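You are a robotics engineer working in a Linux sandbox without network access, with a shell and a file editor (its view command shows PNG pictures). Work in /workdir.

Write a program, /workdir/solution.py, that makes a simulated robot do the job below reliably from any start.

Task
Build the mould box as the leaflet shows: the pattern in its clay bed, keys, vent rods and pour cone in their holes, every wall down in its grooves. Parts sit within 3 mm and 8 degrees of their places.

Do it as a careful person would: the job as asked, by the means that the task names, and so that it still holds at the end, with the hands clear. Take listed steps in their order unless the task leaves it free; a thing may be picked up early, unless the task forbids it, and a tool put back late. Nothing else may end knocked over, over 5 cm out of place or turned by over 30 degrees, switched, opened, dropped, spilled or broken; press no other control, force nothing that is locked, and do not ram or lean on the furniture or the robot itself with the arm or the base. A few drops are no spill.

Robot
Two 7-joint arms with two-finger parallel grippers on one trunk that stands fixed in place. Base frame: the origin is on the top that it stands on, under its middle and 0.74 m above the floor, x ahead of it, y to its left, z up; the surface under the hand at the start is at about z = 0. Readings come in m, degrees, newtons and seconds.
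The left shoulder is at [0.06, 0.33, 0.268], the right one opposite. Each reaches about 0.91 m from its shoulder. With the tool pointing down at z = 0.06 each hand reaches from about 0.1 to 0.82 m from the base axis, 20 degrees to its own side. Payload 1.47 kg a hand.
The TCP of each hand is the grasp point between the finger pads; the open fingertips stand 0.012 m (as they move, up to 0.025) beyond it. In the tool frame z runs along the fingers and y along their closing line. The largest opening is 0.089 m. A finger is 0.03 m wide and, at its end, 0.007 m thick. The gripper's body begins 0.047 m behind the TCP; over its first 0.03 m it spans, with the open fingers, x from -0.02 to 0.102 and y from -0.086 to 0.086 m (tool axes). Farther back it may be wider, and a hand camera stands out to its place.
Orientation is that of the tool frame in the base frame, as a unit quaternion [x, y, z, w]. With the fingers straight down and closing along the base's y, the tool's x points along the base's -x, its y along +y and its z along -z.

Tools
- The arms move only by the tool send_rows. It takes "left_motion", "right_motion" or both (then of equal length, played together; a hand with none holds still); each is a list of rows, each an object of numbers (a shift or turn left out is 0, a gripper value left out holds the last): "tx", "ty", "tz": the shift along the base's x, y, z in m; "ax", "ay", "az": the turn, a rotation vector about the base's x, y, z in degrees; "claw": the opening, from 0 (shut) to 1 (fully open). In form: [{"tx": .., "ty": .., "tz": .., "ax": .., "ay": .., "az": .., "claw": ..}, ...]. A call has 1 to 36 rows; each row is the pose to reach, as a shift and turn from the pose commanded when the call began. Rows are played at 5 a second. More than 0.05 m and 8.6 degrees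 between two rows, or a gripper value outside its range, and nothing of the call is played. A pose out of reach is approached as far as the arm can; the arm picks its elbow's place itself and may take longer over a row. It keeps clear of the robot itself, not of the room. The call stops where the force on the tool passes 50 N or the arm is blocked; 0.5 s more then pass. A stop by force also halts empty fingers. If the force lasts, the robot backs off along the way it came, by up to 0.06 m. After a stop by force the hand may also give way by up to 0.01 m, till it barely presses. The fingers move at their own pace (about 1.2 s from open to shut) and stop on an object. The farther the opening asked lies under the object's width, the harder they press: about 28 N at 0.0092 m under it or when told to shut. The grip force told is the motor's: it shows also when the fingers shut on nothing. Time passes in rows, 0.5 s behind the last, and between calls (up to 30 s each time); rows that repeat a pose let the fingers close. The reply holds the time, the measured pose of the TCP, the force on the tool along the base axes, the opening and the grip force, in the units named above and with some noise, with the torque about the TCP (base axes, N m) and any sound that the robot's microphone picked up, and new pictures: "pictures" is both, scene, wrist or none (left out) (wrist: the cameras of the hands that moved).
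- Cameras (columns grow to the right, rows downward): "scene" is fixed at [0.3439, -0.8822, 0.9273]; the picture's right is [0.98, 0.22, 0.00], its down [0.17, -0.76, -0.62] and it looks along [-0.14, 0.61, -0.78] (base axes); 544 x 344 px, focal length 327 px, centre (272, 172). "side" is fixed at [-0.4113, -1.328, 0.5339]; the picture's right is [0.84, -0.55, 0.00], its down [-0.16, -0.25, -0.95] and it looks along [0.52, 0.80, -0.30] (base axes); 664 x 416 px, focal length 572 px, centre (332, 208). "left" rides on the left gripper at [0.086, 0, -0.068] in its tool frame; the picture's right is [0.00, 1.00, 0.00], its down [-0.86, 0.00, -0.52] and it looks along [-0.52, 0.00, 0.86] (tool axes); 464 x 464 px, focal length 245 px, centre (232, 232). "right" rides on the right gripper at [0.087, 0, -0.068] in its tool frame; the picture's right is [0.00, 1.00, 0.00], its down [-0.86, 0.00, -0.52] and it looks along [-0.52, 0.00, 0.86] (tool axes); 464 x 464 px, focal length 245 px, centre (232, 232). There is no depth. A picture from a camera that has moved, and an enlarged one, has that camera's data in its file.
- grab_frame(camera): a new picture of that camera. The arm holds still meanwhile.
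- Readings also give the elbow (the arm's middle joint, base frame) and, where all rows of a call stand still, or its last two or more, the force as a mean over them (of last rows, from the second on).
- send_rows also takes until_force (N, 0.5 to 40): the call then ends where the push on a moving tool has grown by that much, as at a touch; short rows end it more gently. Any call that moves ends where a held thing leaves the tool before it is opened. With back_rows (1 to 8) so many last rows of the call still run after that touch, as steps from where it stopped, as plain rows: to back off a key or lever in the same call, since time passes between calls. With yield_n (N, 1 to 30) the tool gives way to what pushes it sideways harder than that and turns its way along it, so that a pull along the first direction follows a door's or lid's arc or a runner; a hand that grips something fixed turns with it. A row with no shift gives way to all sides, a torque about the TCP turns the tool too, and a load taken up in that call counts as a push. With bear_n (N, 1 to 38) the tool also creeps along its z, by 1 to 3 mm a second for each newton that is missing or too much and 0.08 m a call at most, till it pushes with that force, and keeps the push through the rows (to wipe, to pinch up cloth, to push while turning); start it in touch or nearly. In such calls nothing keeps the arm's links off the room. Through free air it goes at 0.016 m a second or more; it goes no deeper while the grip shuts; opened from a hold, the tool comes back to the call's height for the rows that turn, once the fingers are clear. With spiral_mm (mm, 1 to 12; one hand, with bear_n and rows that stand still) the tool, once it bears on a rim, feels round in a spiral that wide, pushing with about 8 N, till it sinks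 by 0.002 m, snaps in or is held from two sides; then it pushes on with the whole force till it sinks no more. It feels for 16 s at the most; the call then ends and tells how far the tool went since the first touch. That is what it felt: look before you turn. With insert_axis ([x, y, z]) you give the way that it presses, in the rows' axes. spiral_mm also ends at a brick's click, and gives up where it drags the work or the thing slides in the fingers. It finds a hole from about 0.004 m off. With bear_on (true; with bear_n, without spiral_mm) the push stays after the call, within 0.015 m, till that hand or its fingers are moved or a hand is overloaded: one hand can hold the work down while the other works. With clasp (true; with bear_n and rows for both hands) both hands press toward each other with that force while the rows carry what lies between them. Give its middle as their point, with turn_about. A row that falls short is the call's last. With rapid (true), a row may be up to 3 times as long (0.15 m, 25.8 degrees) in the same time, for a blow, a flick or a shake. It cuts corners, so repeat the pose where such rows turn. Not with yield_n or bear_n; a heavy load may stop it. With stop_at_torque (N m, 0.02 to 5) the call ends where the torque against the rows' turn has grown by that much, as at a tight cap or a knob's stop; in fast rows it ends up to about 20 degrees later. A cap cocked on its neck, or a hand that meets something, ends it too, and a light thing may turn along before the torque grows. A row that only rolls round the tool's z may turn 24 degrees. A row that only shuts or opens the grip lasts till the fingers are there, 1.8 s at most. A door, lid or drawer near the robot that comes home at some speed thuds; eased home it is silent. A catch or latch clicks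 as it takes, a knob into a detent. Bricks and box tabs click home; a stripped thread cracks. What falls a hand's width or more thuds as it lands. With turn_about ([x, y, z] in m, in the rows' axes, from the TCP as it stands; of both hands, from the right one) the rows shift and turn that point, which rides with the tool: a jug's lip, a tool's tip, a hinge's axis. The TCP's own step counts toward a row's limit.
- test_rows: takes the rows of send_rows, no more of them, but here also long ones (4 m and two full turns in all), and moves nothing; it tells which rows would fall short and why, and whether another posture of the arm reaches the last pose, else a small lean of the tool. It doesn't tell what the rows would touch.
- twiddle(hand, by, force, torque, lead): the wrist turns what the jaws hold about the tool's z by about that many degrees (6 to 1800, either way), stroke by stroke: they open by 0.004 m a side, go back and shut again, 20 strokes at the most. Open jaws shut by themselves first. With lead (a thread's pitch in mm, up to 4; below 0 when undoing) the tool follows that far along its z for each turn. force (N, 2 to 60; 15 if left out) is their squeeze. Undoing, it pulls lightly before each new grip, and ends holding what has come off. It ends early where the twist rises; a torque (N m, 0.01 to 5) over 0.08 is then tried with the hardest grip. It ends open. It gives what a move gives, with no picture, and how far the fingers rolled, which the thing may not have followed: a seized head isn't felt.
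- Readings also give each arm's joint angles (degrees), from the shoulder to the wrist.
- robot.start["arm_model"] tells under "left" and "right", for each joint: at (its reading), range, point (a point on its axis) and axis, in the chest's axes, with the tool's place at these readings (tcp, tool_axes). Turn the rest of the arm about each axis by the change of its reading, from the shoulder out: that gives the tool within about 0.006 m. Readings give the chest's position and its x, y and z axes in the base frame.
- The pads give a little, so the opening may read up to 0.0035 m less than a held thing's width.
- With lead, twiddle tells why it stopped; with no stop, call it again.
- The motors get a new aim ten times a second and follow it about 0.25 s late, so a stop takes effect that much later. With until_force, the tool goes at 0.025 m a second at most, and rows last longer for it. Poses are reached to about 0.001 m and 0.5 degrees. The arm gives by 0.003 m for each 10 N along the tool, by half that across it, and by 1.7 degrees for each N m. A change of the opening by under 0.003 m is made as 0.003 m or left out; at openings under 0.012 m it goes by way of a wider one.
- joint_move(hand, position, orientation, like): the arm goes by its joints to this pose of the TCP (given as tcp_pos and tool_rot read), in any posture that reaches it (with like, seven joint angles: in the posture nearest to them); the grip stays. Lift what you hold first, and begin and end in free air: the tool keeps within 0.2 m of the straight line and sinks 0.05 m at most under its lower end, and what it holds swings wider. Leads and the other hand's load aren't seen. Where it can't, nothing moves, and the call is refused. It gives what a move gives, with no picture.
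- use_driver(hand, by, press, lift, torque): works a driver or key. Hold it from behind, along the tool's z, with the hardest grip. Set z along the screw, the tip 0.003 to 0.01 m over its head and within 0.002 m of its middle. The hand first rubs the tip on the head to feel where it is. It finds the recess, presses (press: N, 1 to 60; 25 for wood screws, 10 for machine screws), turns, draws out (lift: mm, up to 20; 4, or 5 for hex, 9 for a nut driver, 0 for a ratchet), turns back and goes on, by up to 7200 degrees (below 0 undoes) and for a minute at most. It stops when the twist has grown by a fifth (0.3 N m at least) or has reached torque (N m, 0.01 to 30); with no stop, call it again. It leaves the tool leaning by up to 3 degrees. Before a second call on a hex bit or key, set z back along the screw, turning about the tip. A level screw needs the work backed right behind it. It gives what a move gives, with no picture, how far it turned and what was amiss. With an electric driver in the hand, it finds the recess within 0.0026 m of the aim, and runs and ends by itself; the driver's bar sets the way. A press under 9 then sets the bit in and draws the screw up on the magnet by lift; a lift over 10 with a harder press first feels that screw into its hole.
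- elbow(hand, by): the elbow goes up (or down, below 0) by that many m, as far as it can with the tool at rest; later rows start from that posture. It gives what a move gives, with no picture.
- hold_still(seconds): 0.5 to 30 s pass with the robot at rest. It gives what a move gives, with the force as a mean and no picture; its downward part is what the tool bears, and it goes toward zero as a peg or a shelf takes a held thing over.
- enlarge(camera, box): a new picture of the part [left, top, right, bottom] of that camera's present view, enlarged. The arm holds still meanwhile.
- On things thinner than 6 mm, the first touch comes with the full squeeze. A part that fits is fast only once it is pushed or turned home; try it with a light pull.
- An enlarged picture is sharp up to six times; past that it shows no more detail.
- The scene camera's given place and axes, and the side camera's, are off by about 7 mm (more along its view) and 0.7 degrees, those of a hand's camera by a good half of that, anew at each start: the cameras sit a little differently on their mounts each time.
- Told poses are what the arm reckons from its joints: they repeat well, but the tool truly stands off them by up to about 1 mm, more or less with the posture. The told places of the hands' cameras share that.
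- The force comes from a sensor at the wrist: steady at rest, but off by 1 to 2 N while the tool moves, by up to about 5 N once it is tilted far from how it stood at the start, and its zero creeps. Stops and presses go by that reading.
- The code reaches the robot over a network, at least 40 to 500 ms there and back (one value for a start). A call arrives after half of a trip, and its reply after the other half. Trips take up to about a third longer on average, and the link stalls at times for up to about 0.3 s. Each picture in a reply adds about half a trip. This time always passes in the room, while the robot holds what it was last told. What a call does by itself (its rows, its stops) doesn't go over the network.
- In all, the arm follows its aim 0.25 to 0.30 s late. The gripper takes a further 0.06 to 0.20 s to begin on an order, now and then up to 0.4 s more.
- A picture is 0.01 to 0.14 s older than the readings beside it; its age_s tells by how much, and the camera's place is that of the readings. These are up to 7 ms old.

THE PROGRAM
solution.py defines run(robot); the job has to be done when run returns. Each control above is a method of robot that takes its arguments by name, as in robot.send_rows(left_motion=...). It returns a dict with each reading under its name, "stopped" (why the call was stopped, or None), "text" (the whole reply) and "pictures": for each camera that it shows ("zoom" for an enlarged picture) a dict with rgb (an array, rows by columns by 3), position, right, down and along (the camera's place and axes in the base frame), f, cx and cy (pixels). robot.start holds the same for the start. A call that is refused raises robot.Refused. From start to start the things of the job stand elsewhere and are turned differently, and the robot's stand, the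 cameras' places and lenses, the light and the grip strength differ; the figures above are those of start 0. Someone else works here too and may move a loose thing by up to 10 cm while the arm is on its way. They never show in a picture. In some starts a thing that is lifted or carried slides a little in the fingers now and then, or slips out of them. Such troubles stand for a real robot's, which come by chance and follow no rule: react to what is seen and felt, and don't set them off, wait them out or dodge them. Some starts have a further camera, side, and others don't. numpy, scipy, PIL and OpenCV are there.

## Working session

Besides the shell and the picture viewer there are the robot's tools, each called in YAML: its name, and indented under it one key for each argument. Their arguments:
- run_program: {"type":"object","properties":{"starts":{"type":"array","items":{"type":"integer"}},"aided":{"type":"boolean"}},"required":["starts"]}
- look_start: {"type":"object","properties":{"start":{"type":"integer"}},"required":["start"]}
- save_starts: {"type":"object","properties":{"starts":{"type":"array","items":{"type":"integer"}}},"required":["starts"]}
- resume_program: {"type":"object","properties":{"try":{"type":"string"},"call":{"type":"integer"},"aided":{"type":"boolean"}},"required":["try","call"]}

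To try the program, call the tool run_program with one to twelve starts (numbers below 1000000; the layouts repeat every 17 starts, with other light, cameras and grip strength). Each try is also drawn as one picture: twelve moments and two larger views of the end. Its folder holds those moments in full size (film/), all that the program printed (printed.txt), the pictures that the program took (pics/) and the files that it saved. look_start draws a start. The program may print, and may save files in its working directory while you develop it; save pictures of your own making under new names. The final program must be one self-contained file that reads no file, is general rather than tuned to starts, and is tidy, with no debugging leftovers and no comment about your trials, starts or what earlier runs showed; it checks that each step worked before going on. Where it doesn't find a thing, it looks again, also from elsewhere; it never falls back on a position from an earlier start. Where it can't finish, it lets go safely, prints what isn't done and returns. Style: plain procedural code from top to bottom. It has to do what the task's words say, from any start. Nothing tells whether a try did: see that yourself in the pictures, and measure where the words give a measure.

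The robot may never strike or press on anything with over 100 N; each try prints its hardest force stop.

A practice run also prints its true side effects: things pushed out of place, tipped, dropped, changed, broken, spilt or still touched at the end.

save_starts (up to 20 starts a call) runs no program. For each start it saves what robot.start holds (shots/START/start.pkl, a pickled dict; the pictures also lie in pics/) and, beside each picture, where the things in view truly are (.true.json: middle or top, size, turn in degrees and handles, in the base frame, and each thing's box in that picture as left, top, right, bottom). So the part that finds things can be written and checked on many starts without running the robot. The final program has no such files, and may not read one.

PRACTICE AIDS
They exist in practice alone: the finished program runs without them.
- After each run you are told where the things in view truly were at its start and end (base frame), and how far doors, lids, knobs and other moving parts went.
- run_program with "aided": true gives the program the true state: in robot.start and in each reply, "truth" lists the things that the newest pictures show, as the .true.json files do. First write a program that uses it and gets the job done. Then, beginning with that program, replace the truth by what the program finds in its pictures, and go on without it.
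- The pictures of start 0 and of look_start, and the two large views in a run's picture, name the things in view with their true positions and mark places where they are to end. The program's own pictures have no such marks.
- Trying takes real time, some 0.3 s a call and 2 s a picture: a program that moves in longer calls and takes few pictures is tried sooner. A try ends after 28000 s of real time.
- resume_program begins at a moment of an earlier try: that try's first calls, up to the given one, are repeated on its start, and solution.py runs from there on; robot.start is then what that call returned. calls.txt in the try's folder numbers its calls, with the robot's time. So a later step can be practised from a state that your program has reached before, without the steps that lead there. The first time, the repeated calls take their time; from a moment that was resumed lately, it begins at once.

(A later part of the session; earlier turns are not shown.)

```bash
cd /workdir && cat src/a_head.py src/b_model.py src/c_motion.py src/d_vision.py
```

```text
"""Builds the mould box in the leaflet's order: pattern, keys, vent rods, pour cone, posts, short walls, long walls.

The hand cameras survey the table and find the board and the parts by fitting their outlines. Each part is looked at
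before it is gripped, in the hand, and in its place, and goes in by feel. After any mishap the table is surveyed anew.
Lengths are in metres and angles in degrees, except where a table says mm.
"""
import collections
import contextlib
import functools
import itertools

import cv2
import numpy as np
from scipy import ndimage
from scipy.spatial import ConvexHull, KDTree
from scipy.spatial.transform import Rotation

MM = 0.001
HANDS = ("left", "right")
SIDE = {"left": 1, "right": -1}
SHOULDER = {"left": np.array([0.06, 0.33, 0.268]), "right": np.array([0.06, -0.33, 0.268])}
FULL_OPENING = 0.0888
# The wrist's bending joint lies so far behind the TCP, and so far beside the tool's axis.
WRIST_BACK, WRIST_ASIDE = 0.247, 0.076
UP = np.array([0.0, 0.0, 1.0])


# ---------------------------------------------------------------- poses (4 x 4 matrices)

def unit(v):
    return v / np.linalg.norm(v, axis=-1, keepdims=True)


def wrap(angle):
    return (angle + 180.0) % 360.0 - 180.0


def heading(v):
    return np.degrees(np.arctan2(v[1], v[0]))


def pose_of(position=(0, 0, 0), turn=(0, 0, 0)):
    pose = np.eye(4)
    pose[:3, :3] = Rotation.from_rotvec(turn, degrees=True).as_matrix()
    pose[:3, 3] = position
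    return pose


def turn_of(matrix):
    return Rotation.from_matrix(matrix[:3, :3]).as_rotvec(degrees=True)


def inverse(pose):
    back = np.eye(4)
    back[:3, :3] = pose[:3, :3].T
    back[:3, 3] = -pose[:3, 3] @ pose[:3, :3]
    return back


def apply(pose, points):
    return np.asarray(points) @ pose[:3, :3].T + pose[:3, 3]


def shifted(pose, by):
    moved = pose.copy()
    moved[:3, 3] += by
    return moved


def gap_between(first, second):
    """How far two poses lie apart, and by how many degrees they are turned."""
    cosine = (np.trace(first[:3, :3].T @ second[:3, :3]) - 1) / 2
    return np.linalg.norm(second[:3, 3] - first[:3, 3]), np.degrees(np.arccos(np.clip(cosine, -1, 1)))


def is_near(first, second, shift, turn):
    return all(np.less_equal(gap_between(first, second), (shift, turn)))


def blend(first, second, part):
    pose = pose_of(turn=turn_of(second @ inverse(first)) * part) @ first
    pose[:3, 3] = first[:3, 3] + (second[:3, 3] - first[:3, 3]) * part
    return pose


def tool_pose(position, yaw, tilt=0.0):
    """Fingers down with the camera's side toward yaw; a tilt above 0 lifts the camera's side."""
    return pose_of(position, (0, 0, yaw)) @ pose_of(turn=(0, -tilt, 0)) @ pose_of(turn=(180, 0, 0))


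# ---------------------------------------------------------------- shapes (lists of convex pieces, given in mm)

def box(x, y, z):
    return np.array(list(itertools.product(x, y, z))) * MM


def lathe(*profile):
    angles = np.radians(np.arange(0, 360, 15))
    return np.array([(r * np.cos(a), r * np.sin(a), z) for r, z in profile for a in angles]) * MM


# A part's frame has its origin in the middle of its foot and z along its height; bulk is how high up its colour
# is thickest. rests are the heights of that point (mm) and the slopes of z from the vertical in which it stays put.
# A post has its grooves on its +x and +y faces.
PARTS = {
    "pattern": dict(colour="pale", length=0.118, bulk=0.045, width=0.040, rests=[(28, 90), (19.9, 91.4), (45, 0)],
                    shape=[lathe((21, 0), (19.5, 63), (10, 85)), lathe((10, 85), (9.7, 118))]),
    "key": dict(colour="red", length=0.029, bulk=0.018, width=0.0148, rests=[(18, 0), (7.4, 90), (11, 180)],
                shape=[lathe((2.8, 0), (4, 2), (4, 12)),
                       lathe((7.4, 12), (7.4, 21), (6.9, 24), (5.3, 26.8), (2.9, 28.5), (0.1, 29))]),
    "rod": dict(colour="brass", length=0.060, bulk=0.030, width=0.006, rests=[(36, 0), (3, 90)],
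                shape=[lathe((2, 0), (3, 1.5), (3, 58.5), (2, 60))]),
    "cone": dict(colour="blue", length=0.058, bulk=0.040, width=0.0285, rests=[(40, 0), (12.7, 80.2), (18, 180)],
                 shape=[lathe((3.6, 0), (5, 2), (5, 12)), lathe((8, 12), (8, 24)),
                        lathe((8, 24), (14.25, 48), (14.25, 58))]),
    "post": dict(colour="orange", length=0.088, bulk=0.044, width=0.0258, rests=[(44, 0), (12.9, 90)],
                 shape=[box((-12.9, 12.9), (-12.9, 12.9), (0, 88))]),
    "short wall": dict(colour="white", length=0.072, bulk=0.036, width=0.006, rests=[(42, 0)],
                       shape=[box((-55.5, 55.5), (-3, 3), (0, 72))]),
    "long wall": dict(colour="white", length=0.072, bulk=0.036, width=0.006, rests=[(42, 0)],
                      shape=[box((-93.5, 93.5), (-3, 3), (0, 72))]),
}
ROUND = ("pattern", "key", "rod", "cone")
WALLS = ("short wall", "long wall")
HEADED = ("pattern", "key", "cone")

# The board's frame lies on the table under its middle, with x toward the pour cone's hole.
CLAY_TOP = 0.052
BOARD_SHAPE = [box((-128, 128), (-90, 90), (0, 24)), box((-95.6, 95.6), (-47.3, 47.3), (24, 52)),
               box((-85.2, 85.2), (-57.7, 57.7), (24, 52))]
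CLAY_OUTLINE = [(95.6, 47.3), (85.2, 47.3), (85.2, 57.7), (-85.2, 57.7), (-85.2, 47.3), (-95.6, 47.3)]
BED_OUTLINE = [(-60.35, 21.35), (2.8, 19.9), (24.8, 10.55), (58.35, 9.85)]
HOLE_RADIUS = {"key": 4.2, "rod": 3.2, "cone": 5.2}

# The places of the parts in the leaflet's order: kind, foot (mm), turn (degrees), depth it goes in (mm).
PLACES = [
    ("pattern", (-60, 0, 51.6), (0, 90, 0), 21.4),
    ("key", (40, 36, 40), (0, 0, 0), 12), ("key", (40, -36, 40), (0, 0, 0), 12),
    ("key", (-40, 40, 40), (0, 0, 0), 12), ("key", (-40, -40, 40), (0, 0, 0), 12),
    ("rod", (-75, 18, 38), (0, 0, 0), 14), ("rod", (-75, -18, 38), (0, 0, 0), 14),
    ("cone", (74, 0, 40), (0, 0, 0), 12),
    ("post", (100, 62, 10.4), (0, 0, 180), 13.6), ("post", (-100, 62, 10.4), (0, 0, -90), 13.6),
    ("post", (-100, -62, 10.4), (0, 0, 0), 13.6), ("post", (100, -62, 10.4), (0, 0, 90), 13.6),
    ("short wall", (100, 0, 24), (0, 0, 90), 74.4), ("short wall", (-100, 0, 24), (0, 0, 90), 74.4),
    ("long wall", (0, 62, 24), (0, 0, 0), 74.4), ("long wall", (0, -62, 24), (0, 0, 0), 74.4),
]

# Edges of an open finger as its hand's camera sees them, in the tool's frame (mm).
FINGERTIP_EDGES = [((15, 51.8, 3.5), (15, 51.8, 9.5)), ((15, 51.1, 10.5), (15, 47.8, 10.5)),
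                   ((13, 44.6, 11), (-13, 44.6, 11)), ((-15, 44.6, 9), (-15, 44.6, -14))]
# The room that a held part may take, in the tool's frame.
LOAD_BOX = box((-95, 95), (-22, 22), (0, 100))


def fingertip(opening):
    """How far the fingertips stand beyond the TCP."""
    return np.sqrt(0.055 ** 2 - (opening / 2 - 0.009) ** 2) - 0.030


def finger_boxes(opening):
    """The room that the fingers take, in the tool's frame."""
    gap, tip = opening / 2 / MM, fingertip(opening) / MM
    boxes = [box((-16, 16), (-gap - 42, gap + 42), (-80, tip - 48))]
    for side in (1, -1):
        boxes.append(box((-16, 16), (side * gap, side * (gap + 7)), (tip - 48, tip)))
        boxes.append(box((-9, 9), (side * gap, side * (gap + 13.5)), (tip - 48, tip - 8)))
    return boxes


def hand_boxes(opening):
    """The room that the fingers, the gripper's body, the camera and the wrist take, in the tool's frame."""
    return finger_boxes(opening) + [
        box((-24, 24), (-62, 62), (-100, -47)), box((-64, 44), (-62, 62), (-160, -90)),
        box((66, 104), (-18, 18), (-90, -47)), box((0, 104), (-14, 14), (-145, -85)),
        box((-55, 55), (-55, 55), (-300, -160))]


# ---------------------------------------------------------------- moving the arms

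# The TCP travels at least so high, where all that it may hold clears all that stands on the table.
CRUISE = 0.22
# Greatest radii and least heights of a way round the arm's base, tried in turn till one clears the tall fixtures.
DETOURS = [(0.7, CRUISE), (0.5, CRUISE), (0.6, 0.26), (0.45, 0.26), (0.5, 0.3), (0.45, 0.34), (0.4, 0.38)]


class Trouble(Exception):
    """A step did not work."""


def note(job, reply):
    """Keeps the newest readings of both arms."""
    job["now"].update({name: value for name, value in reply.items() if name.startswith(HANDS)})
    return reply


def measured(job, hand):
    pose = pose_of(job["now"][hand + "_tcp_pos"])
    pose[:3, :3] = Rotation.from_quat(job["now"][hand + "_tool_rot"]).as_matrix()
    return pose


def opening_of(job, hand):
    return job["now"][hand + "_gripper_width"]


def rows_for(start, poses, opening=None):
    claw = {} if opening is None else {"claw": float(np.clip(opening / FULL_OPENING, 0, 1))}
    steps = [np.r_[pose[:3, 3] - start[:3, 3], turn_of(pose @ inverse(start))].tolist() for pose in poses]
    return [dict(zip(("tx", "ty", "tz", "ax", "ay", "az"), step), **claw) for step in steps]


def straight(start, goal, step=0.04):
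    shift, turn = gap_between(start, goal)
    count = int(max(shift / step, turn / 7.5)) + 1
    return [blend(start, goal, part) for part in np.arange(1, count + 1) / count]


def send(job, hand, poses, opening=None, **options):
    """Moves the tool through these poses in one call; returns why it stopped, or None.

    Rows count from the pose last commanded. That is kept as the hand's aim, and held close to the readings.
    """
    rows = rows_for(job["aim"][hand], poses, opening)
    stopped = note(job, job["robot"].send_rows(**{hand + "_motion": rows}, **options))["stopped"]
    arrived = not stopped and "bear_n" not in options and is_near(measured(job, hand), poses[-1], 0.002, 1.5)
    job["aim"][hand] = blend(poses[-1], measured(job, hand), 0.2 if arrived else 1.0)
    return stopped


def follow(job, hand, poses, opening=None, slack=0.006, **options):
    """Moves the tool through these poses in free air and checks that it got there."""
    for part in np.array_split(np.arange(len(poses)), len(poses) // 30 + 1):
        way = straight(job["aim"][hand], poses[part[0]]) + [poses[index] for index in part[1:]]
        stopped = send(job, hand, way, opening, **options)
        if stopped:
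            raise Trouble(f"the {hand} arm was {stopped}")
        if not is_near(measured(job, hand), way[-1], slack, 500 * slack):
            job["shunned"].append((hand, poses[-1]))
            raise Trouble(f"the {hand} arm fell short")


def move(job, hand, goal, opening=None, step=0.04):
    follow(job, hand, straight(job["aim"][hand], goal, step), opening)


def rise(job, hand, by, step=0.04):
    move(job, hand, shifted(job["aim"][hand], UP * by), step=step)


def feel(job, hand, goal, force, step=0.003):
    """Moves slowly toward goal till the tool meets that force; returns whether it did."""
    start = job["aim"][hand]
    stopped = send(job, hand, straight(start, goal, max(step, gap_between(start, goal)[0] / 34)), until_force=force)
    if not stopped and not is_near(measured(job, hand), goal, 0.004, 3):
        job["shunned"].append((hand, goal))
        raise Trouble(f"the {hand} arm fell short")
    return bool(stopped)


def height_over(job, hand, pose):
    return measured(job, hand)[2, 3] - pose[2, 3]


def set_opening(job, hand, opening):
    send(job, hand, [job["aim"][hand]] * 3, opening)


def around_base(hand, pose):
    """A pose as seen from the arm's base: radius, bearing, height, the hand's turn from the bearing, its tilt."""
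    offset = pose[:3, 3] - SHOULDER[hand]
    yaw = heading(pose[:3, 1]) + 90.0
    lean = pose[0, 2] * np.cos(np.radians(yaw)) + pose[1, 2] * np.sin(np.radians(yaw))
    return np.array([np.hypot(*offset[:2]), heading(offset), pose[2, 3], wrap(yaw - heading(offset)),
                     np.degrees(np.arctan2(lean, -pose[2, 2]))])


def from_base(hand, radius, bearing, height, turn, tilt):
    position = apply(pose_of((*SHOULDER[hand][:2], height), (0, 0, bearing)), [radius, 0, 0])
    return tool_pose(position, bearing + turn, tilt)


def sweep(hand, *places):
    """Poses from place to place round the arm's base; the wrist never winds past its seam."""
    poses = []
    for first, last in zip(places, places[1:]):
        change = last - first
        length = np.linalg.norm([change[0], change[2], np.radians(change[1]) * max(first[0], last[0])])
        count = int(np.ceil(max(length / 0.045, np.hypot(change[1] + change[3], change[4]) / 8) - 0.02))
        poses += [from_base(hand, *(first + change * (step + 1) / count)) for step in range(count)]
    return poses


def clearance(points, pose, boxes, enough=0.012):
    """The distance from the boxes of a hand in this pose to the nearest point, up to enough."""
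    local = apply(inverse(pose), points)
    corners = np.vstack(boxes)
    local = local[((local > corners.min(0) - enough) & (local < corners.max(0) + enough)).all(1)]
    gaps = [np.maximum(np.maximum(piece.min(0) - local, local - piece.max(0)), 0) for piece in boxes]
    return min(np.sqrt((gap ** 2).sum(1).min(initial=enough ** 2)) for gap in gaps)


def stops_to(job, hand, goal):
    """Places round the arm's base: those from the hand up to a height that clears all, and those down to goal."""
    start, wound = job["aim"][hand], SIDE[hand] * job["now"][hand + "_joint angles"][6]
    ends = [around_base(hand, start), around_base(hand, goal)]
    ends[0][3] = wound + wrap(ends[0][3] - wound)
    if is_near(shifted(start, UP * (goal - start)[2, 3]), goal, 0.02, 15) and abs(ends[1][3] - ends[0][3]) < 90:
        return ends[:1], ends
    tall, boxes = job["fixtures"][job["fixtures"][:, 2] > 0.1], hand_boxes(0.05) + [LOAD_BOX]
    over = [np.r_[end[:2], max(end[2], CRUISE), end[3:]] for end in ends]
    for furthest, height in DETOURS:
        tops = [np.r_[np.clip(end[0], 0.2, furthest), end[1], max(end[2], height), end[3:]] for end in ends]
        if all(clearance(tall, pose, boxes) > 0.004 for pose in sweep(hand, *tops)[:-1]):
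            break
    return [ends[0], over[0], tops[0]], [tops[1], over[1], ends[1]]


def route_to(job, hand, goal):
    """Poses up from where the hand is, across over everything and down to goal."""
    up, down = stops_to(job, hand, goal)
    return sweep(hand, *up, *down)[:-1] + [goal]


def swing(job, hand, place):
    """Takes the hand to a nearby place round its base by the joints, in the posture with the elbow up."""
    pose = from_base(hand, *place)
    radius, bearing = around_base(hand, shifted(pose, -WRIST_BACK * pose[:3, 2]))[:2]
    shoulder, elbow, roll = 190 * (radius - 0.46), 110 - 200 * (radius - 0.45), place[1] + place[3] - bearing
    like = [-SIDE[hand] * bearing, shoulder, 0, elbow, 0, 80, SIDE[hand] * roll]
    stopped = note(job, job["robot"].joint_move(
        hand=hand, position=pose[:3, 3].tolist(), orientation=Rotation.from_matrix(pose[:3, :3]).as_quat().tolist(),
        like=np.array(like).tolist()))["stopped"]
    job["aim"][hand] = measured(job, hand) if stopped else pose
    if stopped:
        raise Trouble(f"the {hand} arm was {stopped}")


def go_over(job, hand, goal, opening=None):
    """Takes the hand up, across over everything and down to goal; down among the things it goes by feel."""
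    up, down = stops_to(job, hand, goal)
    if sweep(hand, *up):
        follow(job, hand, sweep(hand, *up), opening, slack=0.04)
    count = int(np.ceil(np.max(np.abs(down[0] - up[-1]) / (0.3, 65, 0.3, 360, 90)) - 0.002))
    places = np.linspace(up[-1], down[0], count + 1)
    for before, place in zip(places, places[1:]):
        try:
            swing(job, hand, place)
        except job["robot"].Refused:
            DEV('swing refused', hand=hand, place=place)  #dev
            follow(job, hand, sweep(hand, before, place) + [from_base(hand, *place)])
    poses = sweep(hand, *down)[:-1] + [goal]
    poses += [goal] * (len(poses) < 3 and opening is not None) * 2
    follow(job, hand, poses, opening, **({"until_force": 12} if goal[2, 3] < CRUISE - 0.03 else {}))


def in_reach(job, hand, poses, opening=None):
    """Asks the robot whether the arm can follow these poses from where it is."""
    chosen = [poses[i] for i in np.unique(np.linspace(0, len(poses) - 1, 36).round().astype(int))]
    try:
        reply = job["robot"].test_rows(**{hand + "_motion": rows_for(job["aim"][hand], chosen, opening)})
    except job["robot"].Refused:
        DEV('test refused', n=len(poses))  #dev
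        return False
    if "fall short" in reply["text"]: DEV('test', hand=hand, end=around_base(hand, poses[-1]), rows=len(chosen), why=reply["text"][reply["text"].find('('):][:70].replace('\n', ' '))  #dev
    return "fall short" not in reply["text"]


def station(hand, bearing, radius=0.37, height=0.38, turn=-90, tilt=15):
    """A high pose from which a hand looks at the table; bearing and turn count toward the arm's own side."""
    return from_base(hand, radius, bearing * SIDE[hand], height, turn * SIDE[hand], tilt)


def park(job, hand):
    rest = station(hand, 70, 0.44, 0.36, tilt=0)
    if not is_near(measured(job, hand), rest, 0.02, 180):
        go_over(job, hand, rest)


def other(hand):
    return HANDS[1 - HANDS.index(hand)]


def travel(job, hand, goal, opening=None):
    """Takes the hand to goal over the top of everything, with the other arm out of the way."""
    park(job, other(hand))
    go_over(job, hand, goal, opening)
    job["working"] = hand


# ---------------------------------------------------------------- pictures

def told_pose(picture):
    pose = pose_of(picture["position"])
    pose[:3, :3] = Rotation.from_matrix(np.c_[picture["right"], picture["down"], picture["along"]]).as_matrix()
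    return pose


def make_shot(job, hand, picture):
    """A hand camera's picture with its pose and a mask of what the fingers leave free."""
    told = told_pose(picture)
    shot = dict(hand=hand, told=told, pose=told @ job["mount"][hand], tool=told @ job["bracket"][hand],
                rgb=picture["rgb"].astype(np.float32), f=picture["f"],
                centre=np.array([picture["cx"], picture["cy"]]) - 0.5, cast=job["cast"][hand], maps={}, counts=True)
    fingers = [apply(shot["tool"], piece) for piece in finger_boxes(opening_of(job, hand))]
    shot["free"] = ~covered(shot, fingers, 0.012 * shot["f"])
    return shot


def look(job, hand):
    return make_shot(job, hand, job["robot"].grab_frame(camera=hand)["pictures"][hand])


def look_closer(job, shot, points):
    """An enlarged picture of the part of a shot in which these points lie; the hand has not moved since."""
    pixels, full = project(shot, points), len(shot["rgb"])
    size = int(np.clip(np.ptp(pixels, axis=0).max() + 40, full / 4, full))
    left, top = np.clip((pixels.min(0) + pixels.max(0) - size) / 2, 0, full - size).astype(int).tolist()
    reply = job["robot"].enlarge(camera=shot["hand"], box=[left, top, left + size, top + size])
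    return make_shot(job, shot["hand"], reply["pictures"]["zoom"])


def all_of(shot):
    return np.ones_like(shot["free"])


def project(shot, points):
    local = apply(inverse(shot["pose"]), points)
    return local[..., :2] / np.maximum(local[..., 2:], 0.005) * shot["f"] + shot["centre"]


def pixel_size(shot, point):
    return apply(inverse(shot["pose"]), point)[2] / shot["f"]


def sample(image, pixels):
    """The image's values at these pixels; 0 outside of it."""
    grid = np.asarray(pixels, np.float32).reshape(len(pixels), -1, 2)
    values = cv2.remap(image.astype(np.float32, copy=False), grid, None, cv2.INTER_LINEAR)
    return values.reshape(np.shape(pixels)[:-1] + image.shape[2:])


def covered(shot, pieces, margin=0.0):
    """The pixels that these convex pieces cover, and a margin of so many pixels around them."""
    mask = np.zeros(shot["rgb"].shape[:2], np.uint8)
    for piece in pieces:
        pixels = np.clip(project(shot, piece), -3000, 3000)
        cv2.fillConvexPoly(mask, cv2.convexHull(np.int32(np.round(pixels * 8))), 1, shift=3)
    if margin > 0:
        return cv2.distanceTransform(1 - mask, cv2.DIST_L2, 3) <= margin
    return mask > 0


def placed_shape(kind, pose):
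    return [apply(pose, piece) for piece in PARTS[kind]["shape"]]


def log_colour(shot):
    """ln(red / green), ln(green / blue) and ln(green) of each pixel."""
    logs = np.log(cv2.GaussianBlur(shot["rgb"], (0, 0), 0.7) + 4)
    return logs[..., 0] - logs[..., 1], logs[..., 1] - logs[..., 2], logs[..., 1]


def ramp(values, low, high):
    return np.clip((values - low) / (high - low), 0, 1)


def likeness(shot, colour):
    """How much each pixel looks like this material (0 to 1), with the table's colour as the neutral one."""
    if not shot["maps"]:
        a, b, light = log_colour(shot)
        a, b = a - shot["cast"][0], b - shot["cast"][1]
        light = light - np.percentile(light[shot["free"]], 60) if shot["free"].any() else light
        lit = ramp(light, -2.2, -1.7)
        green = ramp(b / 2 - a, 0.07, 0.14) * ramp(np.abs(b), 0.25, 0.15)
        maps = dict(
            red=ramp(a - b, 0.25, 0.7),
            orange=ramp(a - 0.2 * b, 0.22, 0.4) * ramp(b - 0.3 * a, 0.0, 0.2) * lit,
            brass=ramp(b - 1.8 * a, -0.12, 0.04) * ramp(b - a, 0.1, 0.26) * ramp(b, 0.25, 0.45) * lit,
            blue=ramp(-b, 0.35, 0.55) * lit,
            green=green * lit,
            white=ramp(-a - b, 0.04, 0.14) * ramp(b, -0.45, -0.35) * ramp(light, -0.7, -0.3) * (1 - green),
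            wood=ramp(a + b, 0.18, 0.33) * ramp(a, 0.45, 0.35) * lit,
            pale=ramp(a + b, 0.06, 0.14) * ramp(a + b, 0.45, 0.36) * ramp(light, -1.0, -0.1),
            dark=ramp(-a - b, 0.1, 0.2) * ramp(light, 0.0, -0.4),
            light=light, any=np.ones_like(light))
        shot["maps"] = {name: np.float16(values) for name, values in maps.items()}
    return np.float32(shot["maps"][colour]) * shot["counts"]
```

```bash
cd /workdir && cat src/e_fit.py
```

```text
# ---------------------------------------------------------------- fitting outlines to pictures

def along_loop(points, lengths, spacing):
    """Evenly spaced points on a closed loop with edges of these lengths, and the edge that each lies on."""
    ends = np.cumsum(lengths)
    places = np.arange(spacing / 2, ends[-1], spacing)
    edge = np.searchsorted(ends, places)
    rest = ((ends[edge] - places) / lengths[edge])[:, None]
    return points[edge] * rest + np.roll(points, -1, 0)[edge] * (1 - rest), edge


def loop_outline(shot, pose, loop, spacing):
    """Points of a loop that runs clockwise in the picture, and their outward normals there."""
    pixels = project(shot, apply(pose, loop))
    steps = np.roll(pixels, -1, 0) - pixels
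    points, edge = along_loop(loop, np.linalg.norm(steps, axis=1) + 1e-9, spacing)
    return points, unit(np.c_[steps[edge, 1], -steps[edge, 0]])


def silhouette(shot, pose, shape):
    """Points on a shape's outline as the camera sees it (in the shape's frame), and their normals."""
    hulls = [cv2.convexHull(np.float32(project(shot, apply(pose, piece))), returnPoints=False).ravel()
             for piece in shape]
    corners = [np.float32(project(shot, apply(pose, piece[hull]))) for piece, hull in zip(shape, hulls)]
    spacing = max(1.0, sum(cv2.arcLength(corner, True) for corner in corners) / 240)
    found = []
    for piece, hull, own in zip(shape, hulls, corners):
        points, normals = loop_outline(shot, pose, piece[hull], spacing)
        outside = project(shot, apply(pose, points)) + 1.5 * normals
        keep = [all(other is own or cv2.pointPolygonTest(other, tuple(pixel), False) < 0 for other in corners)
                for pixel in outside.tolist()]
        found.append(np.c_[points, normals][keep])
    found = np.vstack(found)
    return found[:, :3], found[:, 3:]


def clay_edges(shot, pose):
    """Points on the edges of the clay's top (in the board's frame), and their normals away from the clay."""
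    loops = [np.array(CLAY_OUTLINE[::-1] + [(x, -y) for x, y in CLAY_OUTLINE]),
             np.array(BED_OUTLINE[::-1] + [(x, -y) for x, y in BED_OUTLINE])]
    angles = np.radians(np.arange(0, 360, 15))
    for kind, foot, _, _ in PLACES:
        if kind in HOLE_RADIUS:
            loops.append(np.c_[np.cos(angles), np.sin(angles)] * HOLE_RADIUS[kind] + foot[:2])
    spacing = max(1.0, 0.002 / pixel_size(shot, pose[:3, 3]))
    found = [loop_outline(shot, pose, np.c_[loop * MM, np.full(len(loop), CLAY_TOP)], spacing) for loop in loops]
    return np.vstack([points for points, _ in found]), np.vstack([normals for _, normals in found])


def trace(shot, pixels, normals, reach, colour, usable):
    """Looks along each normal for the edge of that material: offsets in pixels, and how clear each edge is."""
    step = max(0.5, reach / 24)
    rim = int(np.ceil(max(2.0, 0.004 * shot["f"]) / step))
    count = int(np.ceil(reach / step)) + rim
    offsets = np.arange(-count, count + 1) * step
    lines = pixels[:, None] + normals[:, None] * offsets[:, None]
    profile = sample(shot["rgb"], lines)
    slope = ndimage.gaussian_filter1d(profile, max(0.7, 0.002 * shot["f"]) / step, axis=1, order=1)
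    like = sample(likeness(shot, colour), lines)
    inner, outer = np.roll(like, rim, 1), np.roll(like, -rim, 1)
    if colour in ("green", "white", "any"):
        strength = np.maximum(-slope.sum(2), 0)
        gate = inner * ramp(1 - np.roll(profile, -rim, 1).sum(2) / (np.roll(profile, rim, 1).sum(2) + 1), 0.02, 0.15)
    else:
        strength = np.linalg.norm(slope, axis=2)
        gate = np.maximum(inner - outer, 0)
    clear = sample(usable, lines) > 0.99
    gate = gate * np.roll(clear, rim, 1) * np.roll(clear, -rim, 1)
    peak = (strength >= np.roll(strength, 1, 1)) & (strength > np.roll(strength, -1, 1))
    score = (np.sqrt(strength) * gate * peak * np.exp(-(offsets / reach) ** 2))[:, rim:-rim]
    best, rows = score.argmax(1) + rim, np.arange(len(pixels))
    before, top, after = (strength[rows, best + shift] for shift in (-1, 0, 1))
    fraction = np.clip(0.5 * (before - after) / np.minimum(before - 2 * top + after, -1e-6), -0.5, 0.5)
    return offsets[best] + fraction * step, gate[rows, best] * (score.max(1) > 0)


def match_edges(shot, pose, outline, colour, reach, usable):
    """The picture's edges near an outline, as lines that the outline's points should lie on."""
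    points, normals = outline
    if len(points) < 8:
        return None
    pixels = project(shot, apply(pose, points))
    inside = sample(usable, pixels) > 0.99
    if inside.sum() < 8:
        return None
    points, normals, pixels = points[inside], normals[inside], pixels[inside]
    size = pixel_size(shot, apply(pose, points).mean(0))
    offsets, weights = trace(shot, pixels, normals, max(reach / size, 2.0), colour, usable)
    return dict(shot=shot, points=points, normals=normals, weights=weights, size=size, seen=inside.mean(),
                levels=(pixels * normals).sum(1) + offsets, noise=max(0.25 * MM, 0.5 * size))


def misfit(match, pose, camera=None):
    shot = match["shot"] if camera is None else dict(match["shot"], pose=camera)
    pixels = project(shot, apply(pose, match["points"]))
    return ((pixels * match["normals"]).sum(1) - match["levels"]) * match["size"]


def solve(matches, errors, spread, start, reach):
    """Robust least squares. The unknowns are expected at 0, give or take spread; a spread of 0 fixes one."""
    spread = np.asarray(spread, float)
    free = np.flatnonzero(spread)
    noise = np.concatenate([np.full(len(match["points"]), match["noise"]) for match in matches])
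    trust = np.concatenate([match["weights"] * min(1.0, 30 / len(match["points"])) for match in matches])
    x = np.array(start, float)
    for _ in range(4):
        error = errors(x) / noise
        slopes = np.column_stack([(errors(x + 0.01 * spread * (np.arange(len(x)) == i)) / noise - error) / 0.01
                                  for i in free])
        weight = trust / (1 + (error * noise / np.maximum(noise, reach / 3)) ** 2) ** 2
        normal = slopes.T @ (slopes * weight[:, None]) + np.eye(len(free))
        x[free] -= np.linalg.solve(normal, slopes.T @ (error * weight) + x[free] / spread[free]) * spread[free]
    return x


def agreement(matches, pose):
    """The share of the outlines that lies on clear edges."""
    hits = [np.minimum(2 * match["weights"], 1) * (np.abs(misfit(match, pose)) < 3 * match["noise"])
            for match in matches]
    return float(np.average([hit.mean() for hit in hits], weights=[match["seen"] for match in matches]))


def fit_pose(features, pose, pivot, spread, reach):
    """Shifts and turns pose, in the axes of pivot, till the outlines that go with it lie on the pictures' edges.

    A feature is a shot, the mask of its usable pixels, a function that gives an outline, and a material.
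    Returns the pose and how well it agrees (0 to 1).
    """
    def moved(x):
        return pivot @ pose_of(x[:3], x[3:]) @ inverse(pivot) @ pose

    x = np.zeros(6)
    for near in (reach, reach, max(reach / 2, 1.5 * MM), max(reach / 4, 1.5 * MM), 1.0 * MM, 1.0 * MM):
        matches = [match_edges(shot, moved(x), outline(shot, moved(x)), colour, near, usable)
                   for shot, usable, outline, colour in features]
        matches = [match for match in matches if match]
        if not matches:
            return pose, 0.0
        x = solve(matches, lambda x: np.concatenate([misfit(match, moved(x)) for match in matches]), spread, x, near)
    return pose_of(moved(x)[:3, 3], turn_of(moved(x))), agreement(matches, moved(x))


def fit_height(features, pose, pivot, lifts, swings=(0,), margin=0.05):
    """Like fit_pose, for a part that may stand higher or lower, or have swung about the pivot's y.

    Each lift and swing is first tried on the edges that it shifts. It has to beat the pose as given by the margin.
    """
    def telling(outline):
        def edges(shot, pose):
            points, normals = outline(shot, pose)
            upward = project(shot, apply(pose, points) + MM * UP) - project(shot, apply(pose, points))
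            shift = np.abs((normals * upward).sum(1))
            keep = (shift > 0.6 * np.linalg.norm(upward, axis=1)) & (shift * pixel_size(shot, pose[:3, 3]) > 0.25 * MM)
            return points[keep], normals[keep]

        return edges

    def worth(fit):
        shift, turn = gap_between(pivot, fit[0] @ inverse(pose) @ pivot)
        return fit[1] - margin * (shift > 0.003 or turn > 1.5) - 2 * shift - turn / 300

    if len(swings) > 1:
        trial, spread = features, [0.0007, 0.0003, 0.002, 0.2, 1.5, 0.2]
    else:
        trial = [(shot, usable, telling(outline), colour) for shot, usable, outline, colour in features]
        spread = [0.0005, 0, 0.002, 0, 0, 0]
    best = max((fit_pose(trial, shifted(pivot @ pose_of(turn=(0, swing, 0)) @ inverse(pivot) @ pose, UP * lift), pivot,
                         spread, 0.003) for lift, swing in itertools.product(lifts, swings)), key=worth)[0]
    if gap_between(best, pose)[1] < 1.5:
        best = shifted(pose, UP * (best @ inverse(pose) @ pivot - pivot)[2, 3])
    return fit_pose(features, best, pivot, [0.0005, 0.0003, 0.001, 0.2, 0.4, 0.2], 0.002)


def higher_than(height, outline):
    """The part of an outline that lies above that height."""
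    def upper(shot, pose):
        points, normals = outline(shot, pose)
        keep = apply(pose, points)[:, 2] > height
        return points[keep], normals[keep]

    return upper


def outline_of(shape):
    return lambda shot, pose: silhouette(shot, pose, shape)


def level_spread(shift, turn):
    """The freedom of a thing that can only slide and turn on the table."""
    return [shift, shift, 0, 0, 0, turn]


def fingertip_edges(shot):
    """Points on the outline of the open fingertips (in the tool's frame), and their normals into the fingers."""
    points, normals = [], []
    for side, ends in itertools.product((1, -1), FINGERTIP_EDGES):
        points.append(np.linspace(*ends, 8) * (1, side, 1) * MM)
        across, down = np.diff(project(shot, apply(shot["tool"], points[-1][[0, -1]])), axis=0)[0]
        normals.append(np.tile(side * unit(np.array([down, -across])), (8, 1)))
    return np.vstack(points), np.vstack(normals)


def calibrate(job, hand, far, close):
    """Finds how the camera truly sits on the hand, and with it where the board is; returns how well that fits.

    The close shots show the board, each with the wrist turned differently. The far ones show the open fingers, and
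    some the board from aside, which tells a turn of the camera from a turn of the board.
    """
    def unpack(x):
        board = job["board"] @ pose_of((x[0], x[1], 0), (0, 0, x[2]))
        return [shifted(board, sway) for sway in x[9:].reshape(-1, 3)], pose_of(x[3:6], x[6:9])

    def errors(x):
        boards, mount = unpack(x)
        return np.concatenate([misfit(match, pose, match["shot"]["told"] @ mount)
                               for match, pose in zip(matches, boards + [shot["tool"] for shot in far]) if match])

    views = close + best_views(far, job["board"][:3, 3], 5, 0.06)
    spread = [0.01, 0.01, 3, 0.004, 0.004, 0.005, 0.5, 0.5, 0.5] + [0.0004] * 3 * len(views)
    x = np.zeros(len(spread))
    for reach in np.array([7, 6, 4, 3, 2, 1.5, 1, 1]) * MM:
        boards, mount = unpack(x)
        matches = []
        for shot in far + close:
            shot["pose"] = shot["told"] @ mount
        for shot, board in zip(views, boards):
            score = 1.0
            if reach > 5 * MM:
                features = [(shot, shot["free"], clay_edges, "green")]
                board, score = fit_pose(features, board, board, [0.01, 0.01, 0.01, 1, 1, 3], 0.012)
            match = match_edges(shot, board, clay_edges(shot, board), "green", min(reach, 4 * MM), shot["free"])
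            matches.append(match if score > 0.5 else None)
        for shot in far if reach < 5 * MM else []:
            matches.append(match_edges(shot, shot["tool"], fingertip_edges(shot), "any", reach, all_of(shot)))
        if sum(match is not None for match in matches[:len(close)]) < 2:
            return 0.0
        x = solve([match for match in matches if match], errors, spread, x, 3 * reach)
    job["board"], job["mount"][hand] = job["board"] @ pose_of((x[0], x[1], 0), (0, 0, x[2])), unpack(x)[1]
    for shot in far + close:
        shot["pose"] = shot["told"] @ job["mount"][hand]
    return agreement([match for match in matches[:len(close)] if match], job["board"])
```

```bash
cd /workdir && cat src/f_find.py
```

```text
# ---------------------------------------------------------------- finding things

# The table is mapped on a grid of such cells.
CELL = 0.003
GRID_X, GRID_Y = np.arange(-0.12, 0.81, CELL), np.arange(-0.75, 0.75, CELL)
GRID = np.stack(np.meshgrid(GRID_X, GRID_Y, indexing="ij"), -1)
LEVELS = np.arange(0.0015, 0.11, CELL)
RACK_FLOOR = 0.006
ROOM_HEIGHT = 0.7
FREELY = [0.005, 0.005, 0.005, 10, 10, 10]
# Slopes of a fallen wall about its long and its short side that a fit starts from (degrees).
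LEANINGS = [(0, 0), (30, 0), (-30, 0), (65, 0), (-65, 0), (0, 15), (0, -15), (0, 40), (0, -40)]


def from_above(shot, image, height):
    """An image of this shot laid onto the grid, as if all that it shows lay at that height."""
    corner = np.array([GRID_X[0], GRID_Y[0], height]) - shot["pose"][:3, 3]
    lens = np.array([[shot["f"], 0, shot["centre"][0]], [0, shot["f"], shot["centre"][1]], [0, 0, 1]])
    warp = lens @ shot["pose"][:3, :3].T @ np.c_[[0, CELL, 0], [CELL, 0, 0], corner]
    flags = cv2.WARP_INVERSE_MAP | cv2.INTER_LINEAR
    return cv2.warpPerspective(np.float32(image), warp, GRID.shape[1::-1], flags=flags)


def consensus(shots, images, height, doubt=0.5):
    """The mean of the shots' images at each grid cell of that height; less where few shots see the cell."""
    total = sum(from_above(shot, image * shot["free"], height) for shot, image in zip(shots, images))
    return total / (sum(from_above(shot, shot["free"], height) for shot in shots) + doubt)


def colour_map(shots, colour, height):
    return consensus(shots, [likeness(shot, colour) for shot in shots], height)


def patches(mask, count):
    """The largest connected parts of a mask."""
    labels, _ = ndimage.label(mask)
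    return [labels == index + 1 for index in np.argsort(-np.bincount(labels.ravel())[1:])[:count]]


def long_side(points):
    """The centre of the smallest rectangle around these points, and its longer side as a vector."""
    corners = cv2.boxPoints(cv2.minAreaRect(np.float32(points)))
    return corners.mean(0), max(corners[1] - corners[0], corners[2] - corners[1], key=np.linalg.norm)


def table_cast(shots):
    """The colour of the table top in these shots: most of what lies before the robot is table."""
    top = np.array(list(itertools.product(np.arange(0.15, 0.51, 0.009), np.arange(-0.39, 0.39, 0.009), [0])))
    colours = []
    for shot in shots:
        pixels = project(shot, top)
        colours.append(sample(np.dstack(log_colour(shot)[:2]), pixels)[sample(shot["free"], pixels) > 0.99])
    return np.median(np.vstack(colours), axis=0)


def best_views(shots, point, count, size=0.03):
    """The shots that show a point and its surroundings free of the fingers, and largest."""
    def worth(shot):
        shown = sample(shot["free"], project(shot, point + size * np.vstack([np.eye(3), -np.eye(3), np.zeros(3)])))
        return shown[-1] * shown.mean() ** 4 * shot["f"] / np.linalg.norm(shot["pose"][:3, 3] - point)

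    return [shot for shot in sorted(shots, key=worth, reverse=True)[:count] if worth(shot) > 0]


def board_guesses(shots):
    """Poses that the board might have, from the green of its clay."""
    guesses = []
    for patch in patches(colour_map(shots, "green", CLAY_TOP) > 0.5, 3):
        centre, side = long_side(GRID[patch])
        guesses += [pose_of((*centre, 0), (0, 0, heading(side) + turn)) for turn in (0, 180)]
    return guesses


def best_strip(image, strips, headings):
    """Where on the grid a set of strips (x range, y range, weight) sums the image highest: score and pose."""
    reach = int(np.ceil(max(np.hypot(np.abs(x).max(), np.abs(y).max()) for x, y, _ in strips) / CELL))
    offsets = np.moveaxis(np.mgrid[-reach:reach + 1, -reach:reach + 1, 0:1][..., 0], 0, -1) * CELL
    best = (-np.inf, None)
    for turn in headings:
        local = apply(pose_of(turn=(0, 0, -turn)), offsets)
        kernel = np.zeros(local.shape[:2], np.float32)
        for x, y, weight in strips:
            inside = np.prod([ramp(np.minimum(local[..., i] - low, high - local[..., i]), -CELL / 2, CELL / 2)
                              for i, (low, high) in enumerate((x, y))], axis=0)
            kernel += weight * inside / inside.sum()
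        scores = cv2.filter2D(np.float32(image), -1, kernel, borderType=cv2.BORDER_CONSTANT)
        cell = np.unravel_index(scores.argmax(), scores.shape)
        if scores[cell] > best[0]:
            best = (scores[cell], pose_of((*GRID[cell], 0), (0, 0, turn)))
    return best


def grid_in(pose):
    """The grid's cells in the axes of a pose on the table."""
    return (GRID - pose[:2, 3]) @ pose[:2, :2]


def find_fixtures(shots, board):
    """Heights on the grid of what only has to be avoided: wooden holders, clay tub, leaflet, the wall it leans on."""
    wood = ndimage.binary_opening(colour_map(shots, "wood", 0.015) > 0.35, iterations=1)
    away = np.linalg.norm(GRID - board[:2, 3], axis=2) > 0.15
    tub = max((ndimage.binary_opening((colour_map(shots, "green", height) > 0.6) & away, iterations=8)
               for height in np.arange(0.06, 0.16, 0.02)), key=np.sum)
    heights = np.maximum(0.019 * wood, 0.14 * ndimage.binary_dilation(tub, iterations=4))
    wide, far_side = (-0.21, 0.21), (GRID[..., 0] > 0.34) & (GRID[..., 0] < 0.72)
    foot_line = [((0, 0.012), wide, 0.7), ((0.012, 0.08), wide, 0.3), ((-0.012, 0), wide, -1)]
    white = (colour_map(shots, "white", 0.0) - 0.5) * far_side
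    score, foot = best_strip(white, foot_line, np.arange(-24, 25, 2))
    if score > 0.3:
        behind, beside = np.moveaxis(grid_in(foot), -1, 0)
        heights = np.maximum(heights, np.minimum(1.5 * (behind + CELL), 0.27) * (np.abs(beside) < 0.23))
        heights[GRID_X > foot[0, 3] + 0.21] = ROOM_HEIGHT
    return heights


def face_of(kind, direction):
    """A function that gives the outline of the face of a wall or post that looks most nearly in that direction."""
    def outline(shot, pose):
        corners, facing = PARTS[kind]["shape"][0], direction @ pose[:3, :3]
        face = corners[np.argsort(corners[:, np.abs(facing).argmax()] * max(facing, key=abs))[4:]]
        order = cv2.convexHull(np.float32(project(shot, apply(pose, face))), returnPoints=False).ravel()
        return loop_outline(shot, pose, face[order], max(1.0, 0.001 / pixel_size(shot, middle(kind, pose))))

    return outline


def part_outline(kind):
    return face_of(kind, UP) if kind in WALLS else outline_of(PARTS[kind]["shape"])


def middle(kind, pose):
    return apply(pose, [0, 0, PARTS[kind]["length"] / 2])


def lowest_point(kind, pose):
    return np.vstack(placed_shape(kind, pose))[:, 2].min()


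def fit_part(shots, kind, pose, spread, reach):
    features = [(shot, shot["free"], part_outline(kind), PARTS[kind]["colour"]) for shot in shots]
    return fit_pose(features, pose, pose_of(middle(kind, pose)), spread, reach)


def overlap(shots, kind, pose):
    """How well the part's colour fills its silhouette and leaves a rim around it free (0 to 1)."""
    scores = []
    for shot in shots:
        like, shape = likeness(shot, PARTS[kind]["colour"]), placed_shape(kind, pose)
        inside = covered(shot, shape) & shot["free"]
        around = covered(shot, shape, 0.008 / pixel_size(shot, pose[:3, 3])) & shot["free"]
        if inside.sum() > 8:
            scores.append(like[inside].sum() / (inside.sum() + 0.5 * like[around & ~inside].sum()))
    return float(np.mean(scores)) if scores else 0.0


def plausibility(shots, kind, pose, edge_score):
    """How well a pose explains the shots' edges and colours; less if the part would be sunk into the table."""
    return (edge_score + overlap(shots, kind, pose)) / 2 - 0.2 * (lowest_point(kind, pose) < -0.004)


def pose_along(kind, centre, axis, roll=0.0):
    """The pose of a part with the centre of its bulk there and its z along axis."""
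    slope = np.degrees(np.arccos(np.clip(axis[2], -1, 1)))
    return (pose_of(centre, (0, 0, heading(axis))) @ pose_of(turn=(0, slope, 0))
            @ pose_of((0, 0, -PARTS[kind]["bulk"]), (0, 0, roll)))


def guesses_for(kind, cloud):
    """Poses that a part might have in a cloud of its colour: each with its freedom and a bonus for being likely."""
    centre = cloud.mean(0)
    axis = np.linalg.eigh(np.cov(cloud.T))[1][:, -1]
    level = np.r_[np.linalg.eigh(np.cov(cloud[:, :2].T))[1][:, -1], 0]
    signs = (1, -1) if kind in HEADED else (1,)
    guesses = []
    for height, slope in PARTS[kind]["rests"]:
        plumb = slope % 180 == 0
        turning = 20 * (kind == "post" or not plumb)
        for sign, roll in ((1, 0), (1, 45))[:1 + (kind == "post")] if plumb else [(sign, 0) for sign in signs]:
            direction = sign * level * np.sin(np.radians(slope)) + UP * np.cos(np.radians(slope))
            guesses.append((pose_along(kind, np.r_[centre[:2], height * MM], direction, roll),
                            level_spread(0.008, turning), 0.06))
            if centre[2] > height * MM + 0.008:
                guesses.append((pose_along(kind, centre, direction, roll), [0.006, 0.006, 0.008, 0, 0, turning], 0.02))
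    if abs(axis[2]) < 0.97:
        guesses += [(pose_along(kind, centre, sign * axis), FREELY, 0.0) for sign in signs]
    return guesses


def pose_from_cloud(shots, kind, cloud):
    """The pose in which a part explains a cloud of its colour best, standing, lying or leaning; and how well."""
    def tried(guess, spread, bonus):
        pose, score = fit_part(shots, kind, guess, spread, max(0.006, PARTS[kind]["length"] / 12))
        return pose, plausibility(shots, kind, pose, score) + bonus

    shots = best_views(shots, cloud.mean(0), 5, PARTS[kind]["length"] / 2)
    best = max((tried(*guess) for guess in guesses_for(kind, cloud)), key=lambda fit: fit[1])
    return max(best, tried(best[0], FREELY, -0.02), key=lambda fit: fit[1])


def distance_from_axis(kind, pose, points):
    local = apply(inverse(pose), points)
    return np.linalg.norm(local - np.clip(local * UP, 0, PARTS[kind]["length"]), axis=-1)


def find_coloured(shots, kind, count, allowed):
    """Poses of up to so many parts of a kind, where the shots agree on its colour in allowed space."""
    part = PARTS[kind]
    volume = np.dstack([colour_map(shots, part["colour"], height) for height in LEVELS]) * allowed[..., None]
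    volume = ndimage.uniform_filter(volume, max(1, int(part["width"] / CELL / 2)) | 1)
    found = []
    for _ in range(count + 4):
        peak = np.unravel_index(volume.argmax(), volume.shape)
        if volume[peak] < 0.2 or sum(score > 0.7 for _, score in found) >= count:
            break
        reach = int(part["length"] / CELL)
        window = tuple(slice(max(index - reach, 0), index + reach + 1) for index in peak[:2])
        near = volume[window]
        rows, columns, levels = np.indices(near.shape)
        points = np.concatenate([GRID[window][rows, columns], LEVELS[levels][..., None]], axis=3)
        labels, _ = ndimage.label(near > 0.7 * volume[peak], np.ones((3, 3, 3)))
        core = labels == labels.ravel()[near.argmax()]
        core = ndimage.binary_dilation(core) if core.sum() < 8 else core
        pose, score = pose_from_cloud(shots, kind, points[core])
        near[ndimage.distance_transform_edt(~core) * CELL < part["width"] / 2 + 0.004] = 0
        if score > 0.6:
            near[distance_from_axis(kind, pose, points) < part["width"] / 2 + 0.006] = 0
        found.append((pose, score))
        found = [fit for fit in found if not any(
            rival[1] > fit[1] and distance_from_axis(kind, rival[0], middle(kind, fit[0])) < 0.8 * part["width"]
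            for rival in found)]
    return [pose for pose, score in sorted(found, key=lambda fit: -fit[1])[:count] if score > 0.38]


def upper_edge(kind):
    """The strips that make the picture of a standing wall from above: a bright line with less around it."""
    half = PARTS[kind]["shape"][0][:, 0].max()
    return ([((-half, half), (-0.003, 0.003), 1)]
            + [((-half, half), np.sort([sign * 0.005, sign * 0.011]), -0.45) for sign in (1, -1)]
            + [(np.sort([sign * (half + 0.002), sign * (half + 0.012)]), (-0.003, 0.003), -0.15) for sign in (1, -1)])


def footprint(kind, pose):
    """The cells under and closely around a standing wall."""
    return (np.abs(grid_in(pose)) < (PARTS[kind]["shape"][0][:, 0].max() + 0.01, 0.008)).all(2)


def find_standing(shots, kind, count, allowed):
    """Poses of walls that stand in the rack or on the table, from the thin bright lines of their upper edges."""
    unknown = consensus(shots, [shot["counts"] for shot in shots], 0.076) > 0.1
    shots = [dict(shot, counts=True) for shot in shots]
    images = [likeness(shot, "white") * np.exp(np.minimum(likeness(shot, "light"), 1.0)) for shot in shots]
    bright, found = ndimage.white_tophat(consensus(shots, images, 0.076, doubt=2), 6) * allowed * unknown, []
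    for _ in range(count + 4):
        _, line = best_strip(bright, upper_edge(kind), np.arange(0, 180, 2))
        views = best_views(shots, middle(kind, line), 4, 0.07)
        pose, score = max((fit_part(views, kind, shifted(line, UP * foot), level_spread(0.004, 2), 0.004)
                           for foot in (RACK_FLOOR, 0.0)), key=lambda fit: fit[1] + 10 * fit[0][2, 3])
        bright[footprint(kind, line)] = 0
        DEV('wall', kind=kind, at=pose[:3, 3].round(3), score=round(score, 2))  #dev
        if views and score > (0.7 if pixel_size(views[0], middle(kind, pose)) < 0.0006 else 0.6):
            found.append(pose)
        if len(found) == count:
            break
    return found


def find_fallen(shots, kind, count, allowed):
    """The pose of a wall that lies or leans, from the patches of white that have about its size."""
    length, fits = np.ptp(PARTS[kind]["shape"][0][:, 0]), []
    allowed = ndimage.binary_erosion(allowed, iterations=9)
    for height in (0.003, 0.03, 0.055, 0.085):
        for patch in patches(ndimage.binary_opening(colour_map(shots, "white", height) * allowed > 0.5), 15):
            centre, side = long_side(GRID[patch])
            if not 0.5 * length < np.linalg.norm(side) < length + 0.05:
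                continue
            views = [dict(shot, free=shot["free"] & shot["counts"])
                     for shot in best_views(shots, np.r_[centre, height], 5, length / 2)]
            features = [(shot, shot["free"], outline_of(PARTS[kind]["shape"]), "white") for shot in views]
            for roll, pitch in LEANINGS:
                pivot = pose_of((*centre, height), (0, 0, heading(side))) @ pose_of(turn=(0, pitch, 0))
                guess = pivot @ pose_of(turn=(90 + roll, 0, 0)) @ pose_of((0, 0, -PARTS[kind]["bulk"]))
                if lowest_point(kind, guess) < -0.012:
                    continue
                flat = height < 0.01
                spread = level_spread(0.015, 10) if flat else [0.015, 0.015, 0.015, 15, 10, 10]
                pose, score = fit_pose(features, guess, pivot, spread, 0.014)
                shown = np.mean([sample(shot["free"], project(shot, placed_shape(kind, pose)[0])) for shot in views])
                fits.append((pose, plausibility(views, kind, pose, score) + 0.05 * flat - 0.2 * (1 - shown)))
    pose, score = max(fits, key=lambda fit: fit[1], default=(None, 0.0))
    DEV('fallen', kind=kind, tried=len(fits), score=round(score, 2), all=np.sort([fit[1] for fit in fits])[-5:].round(2))  #dev
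    return [pose] if score > 0.62 else []
```

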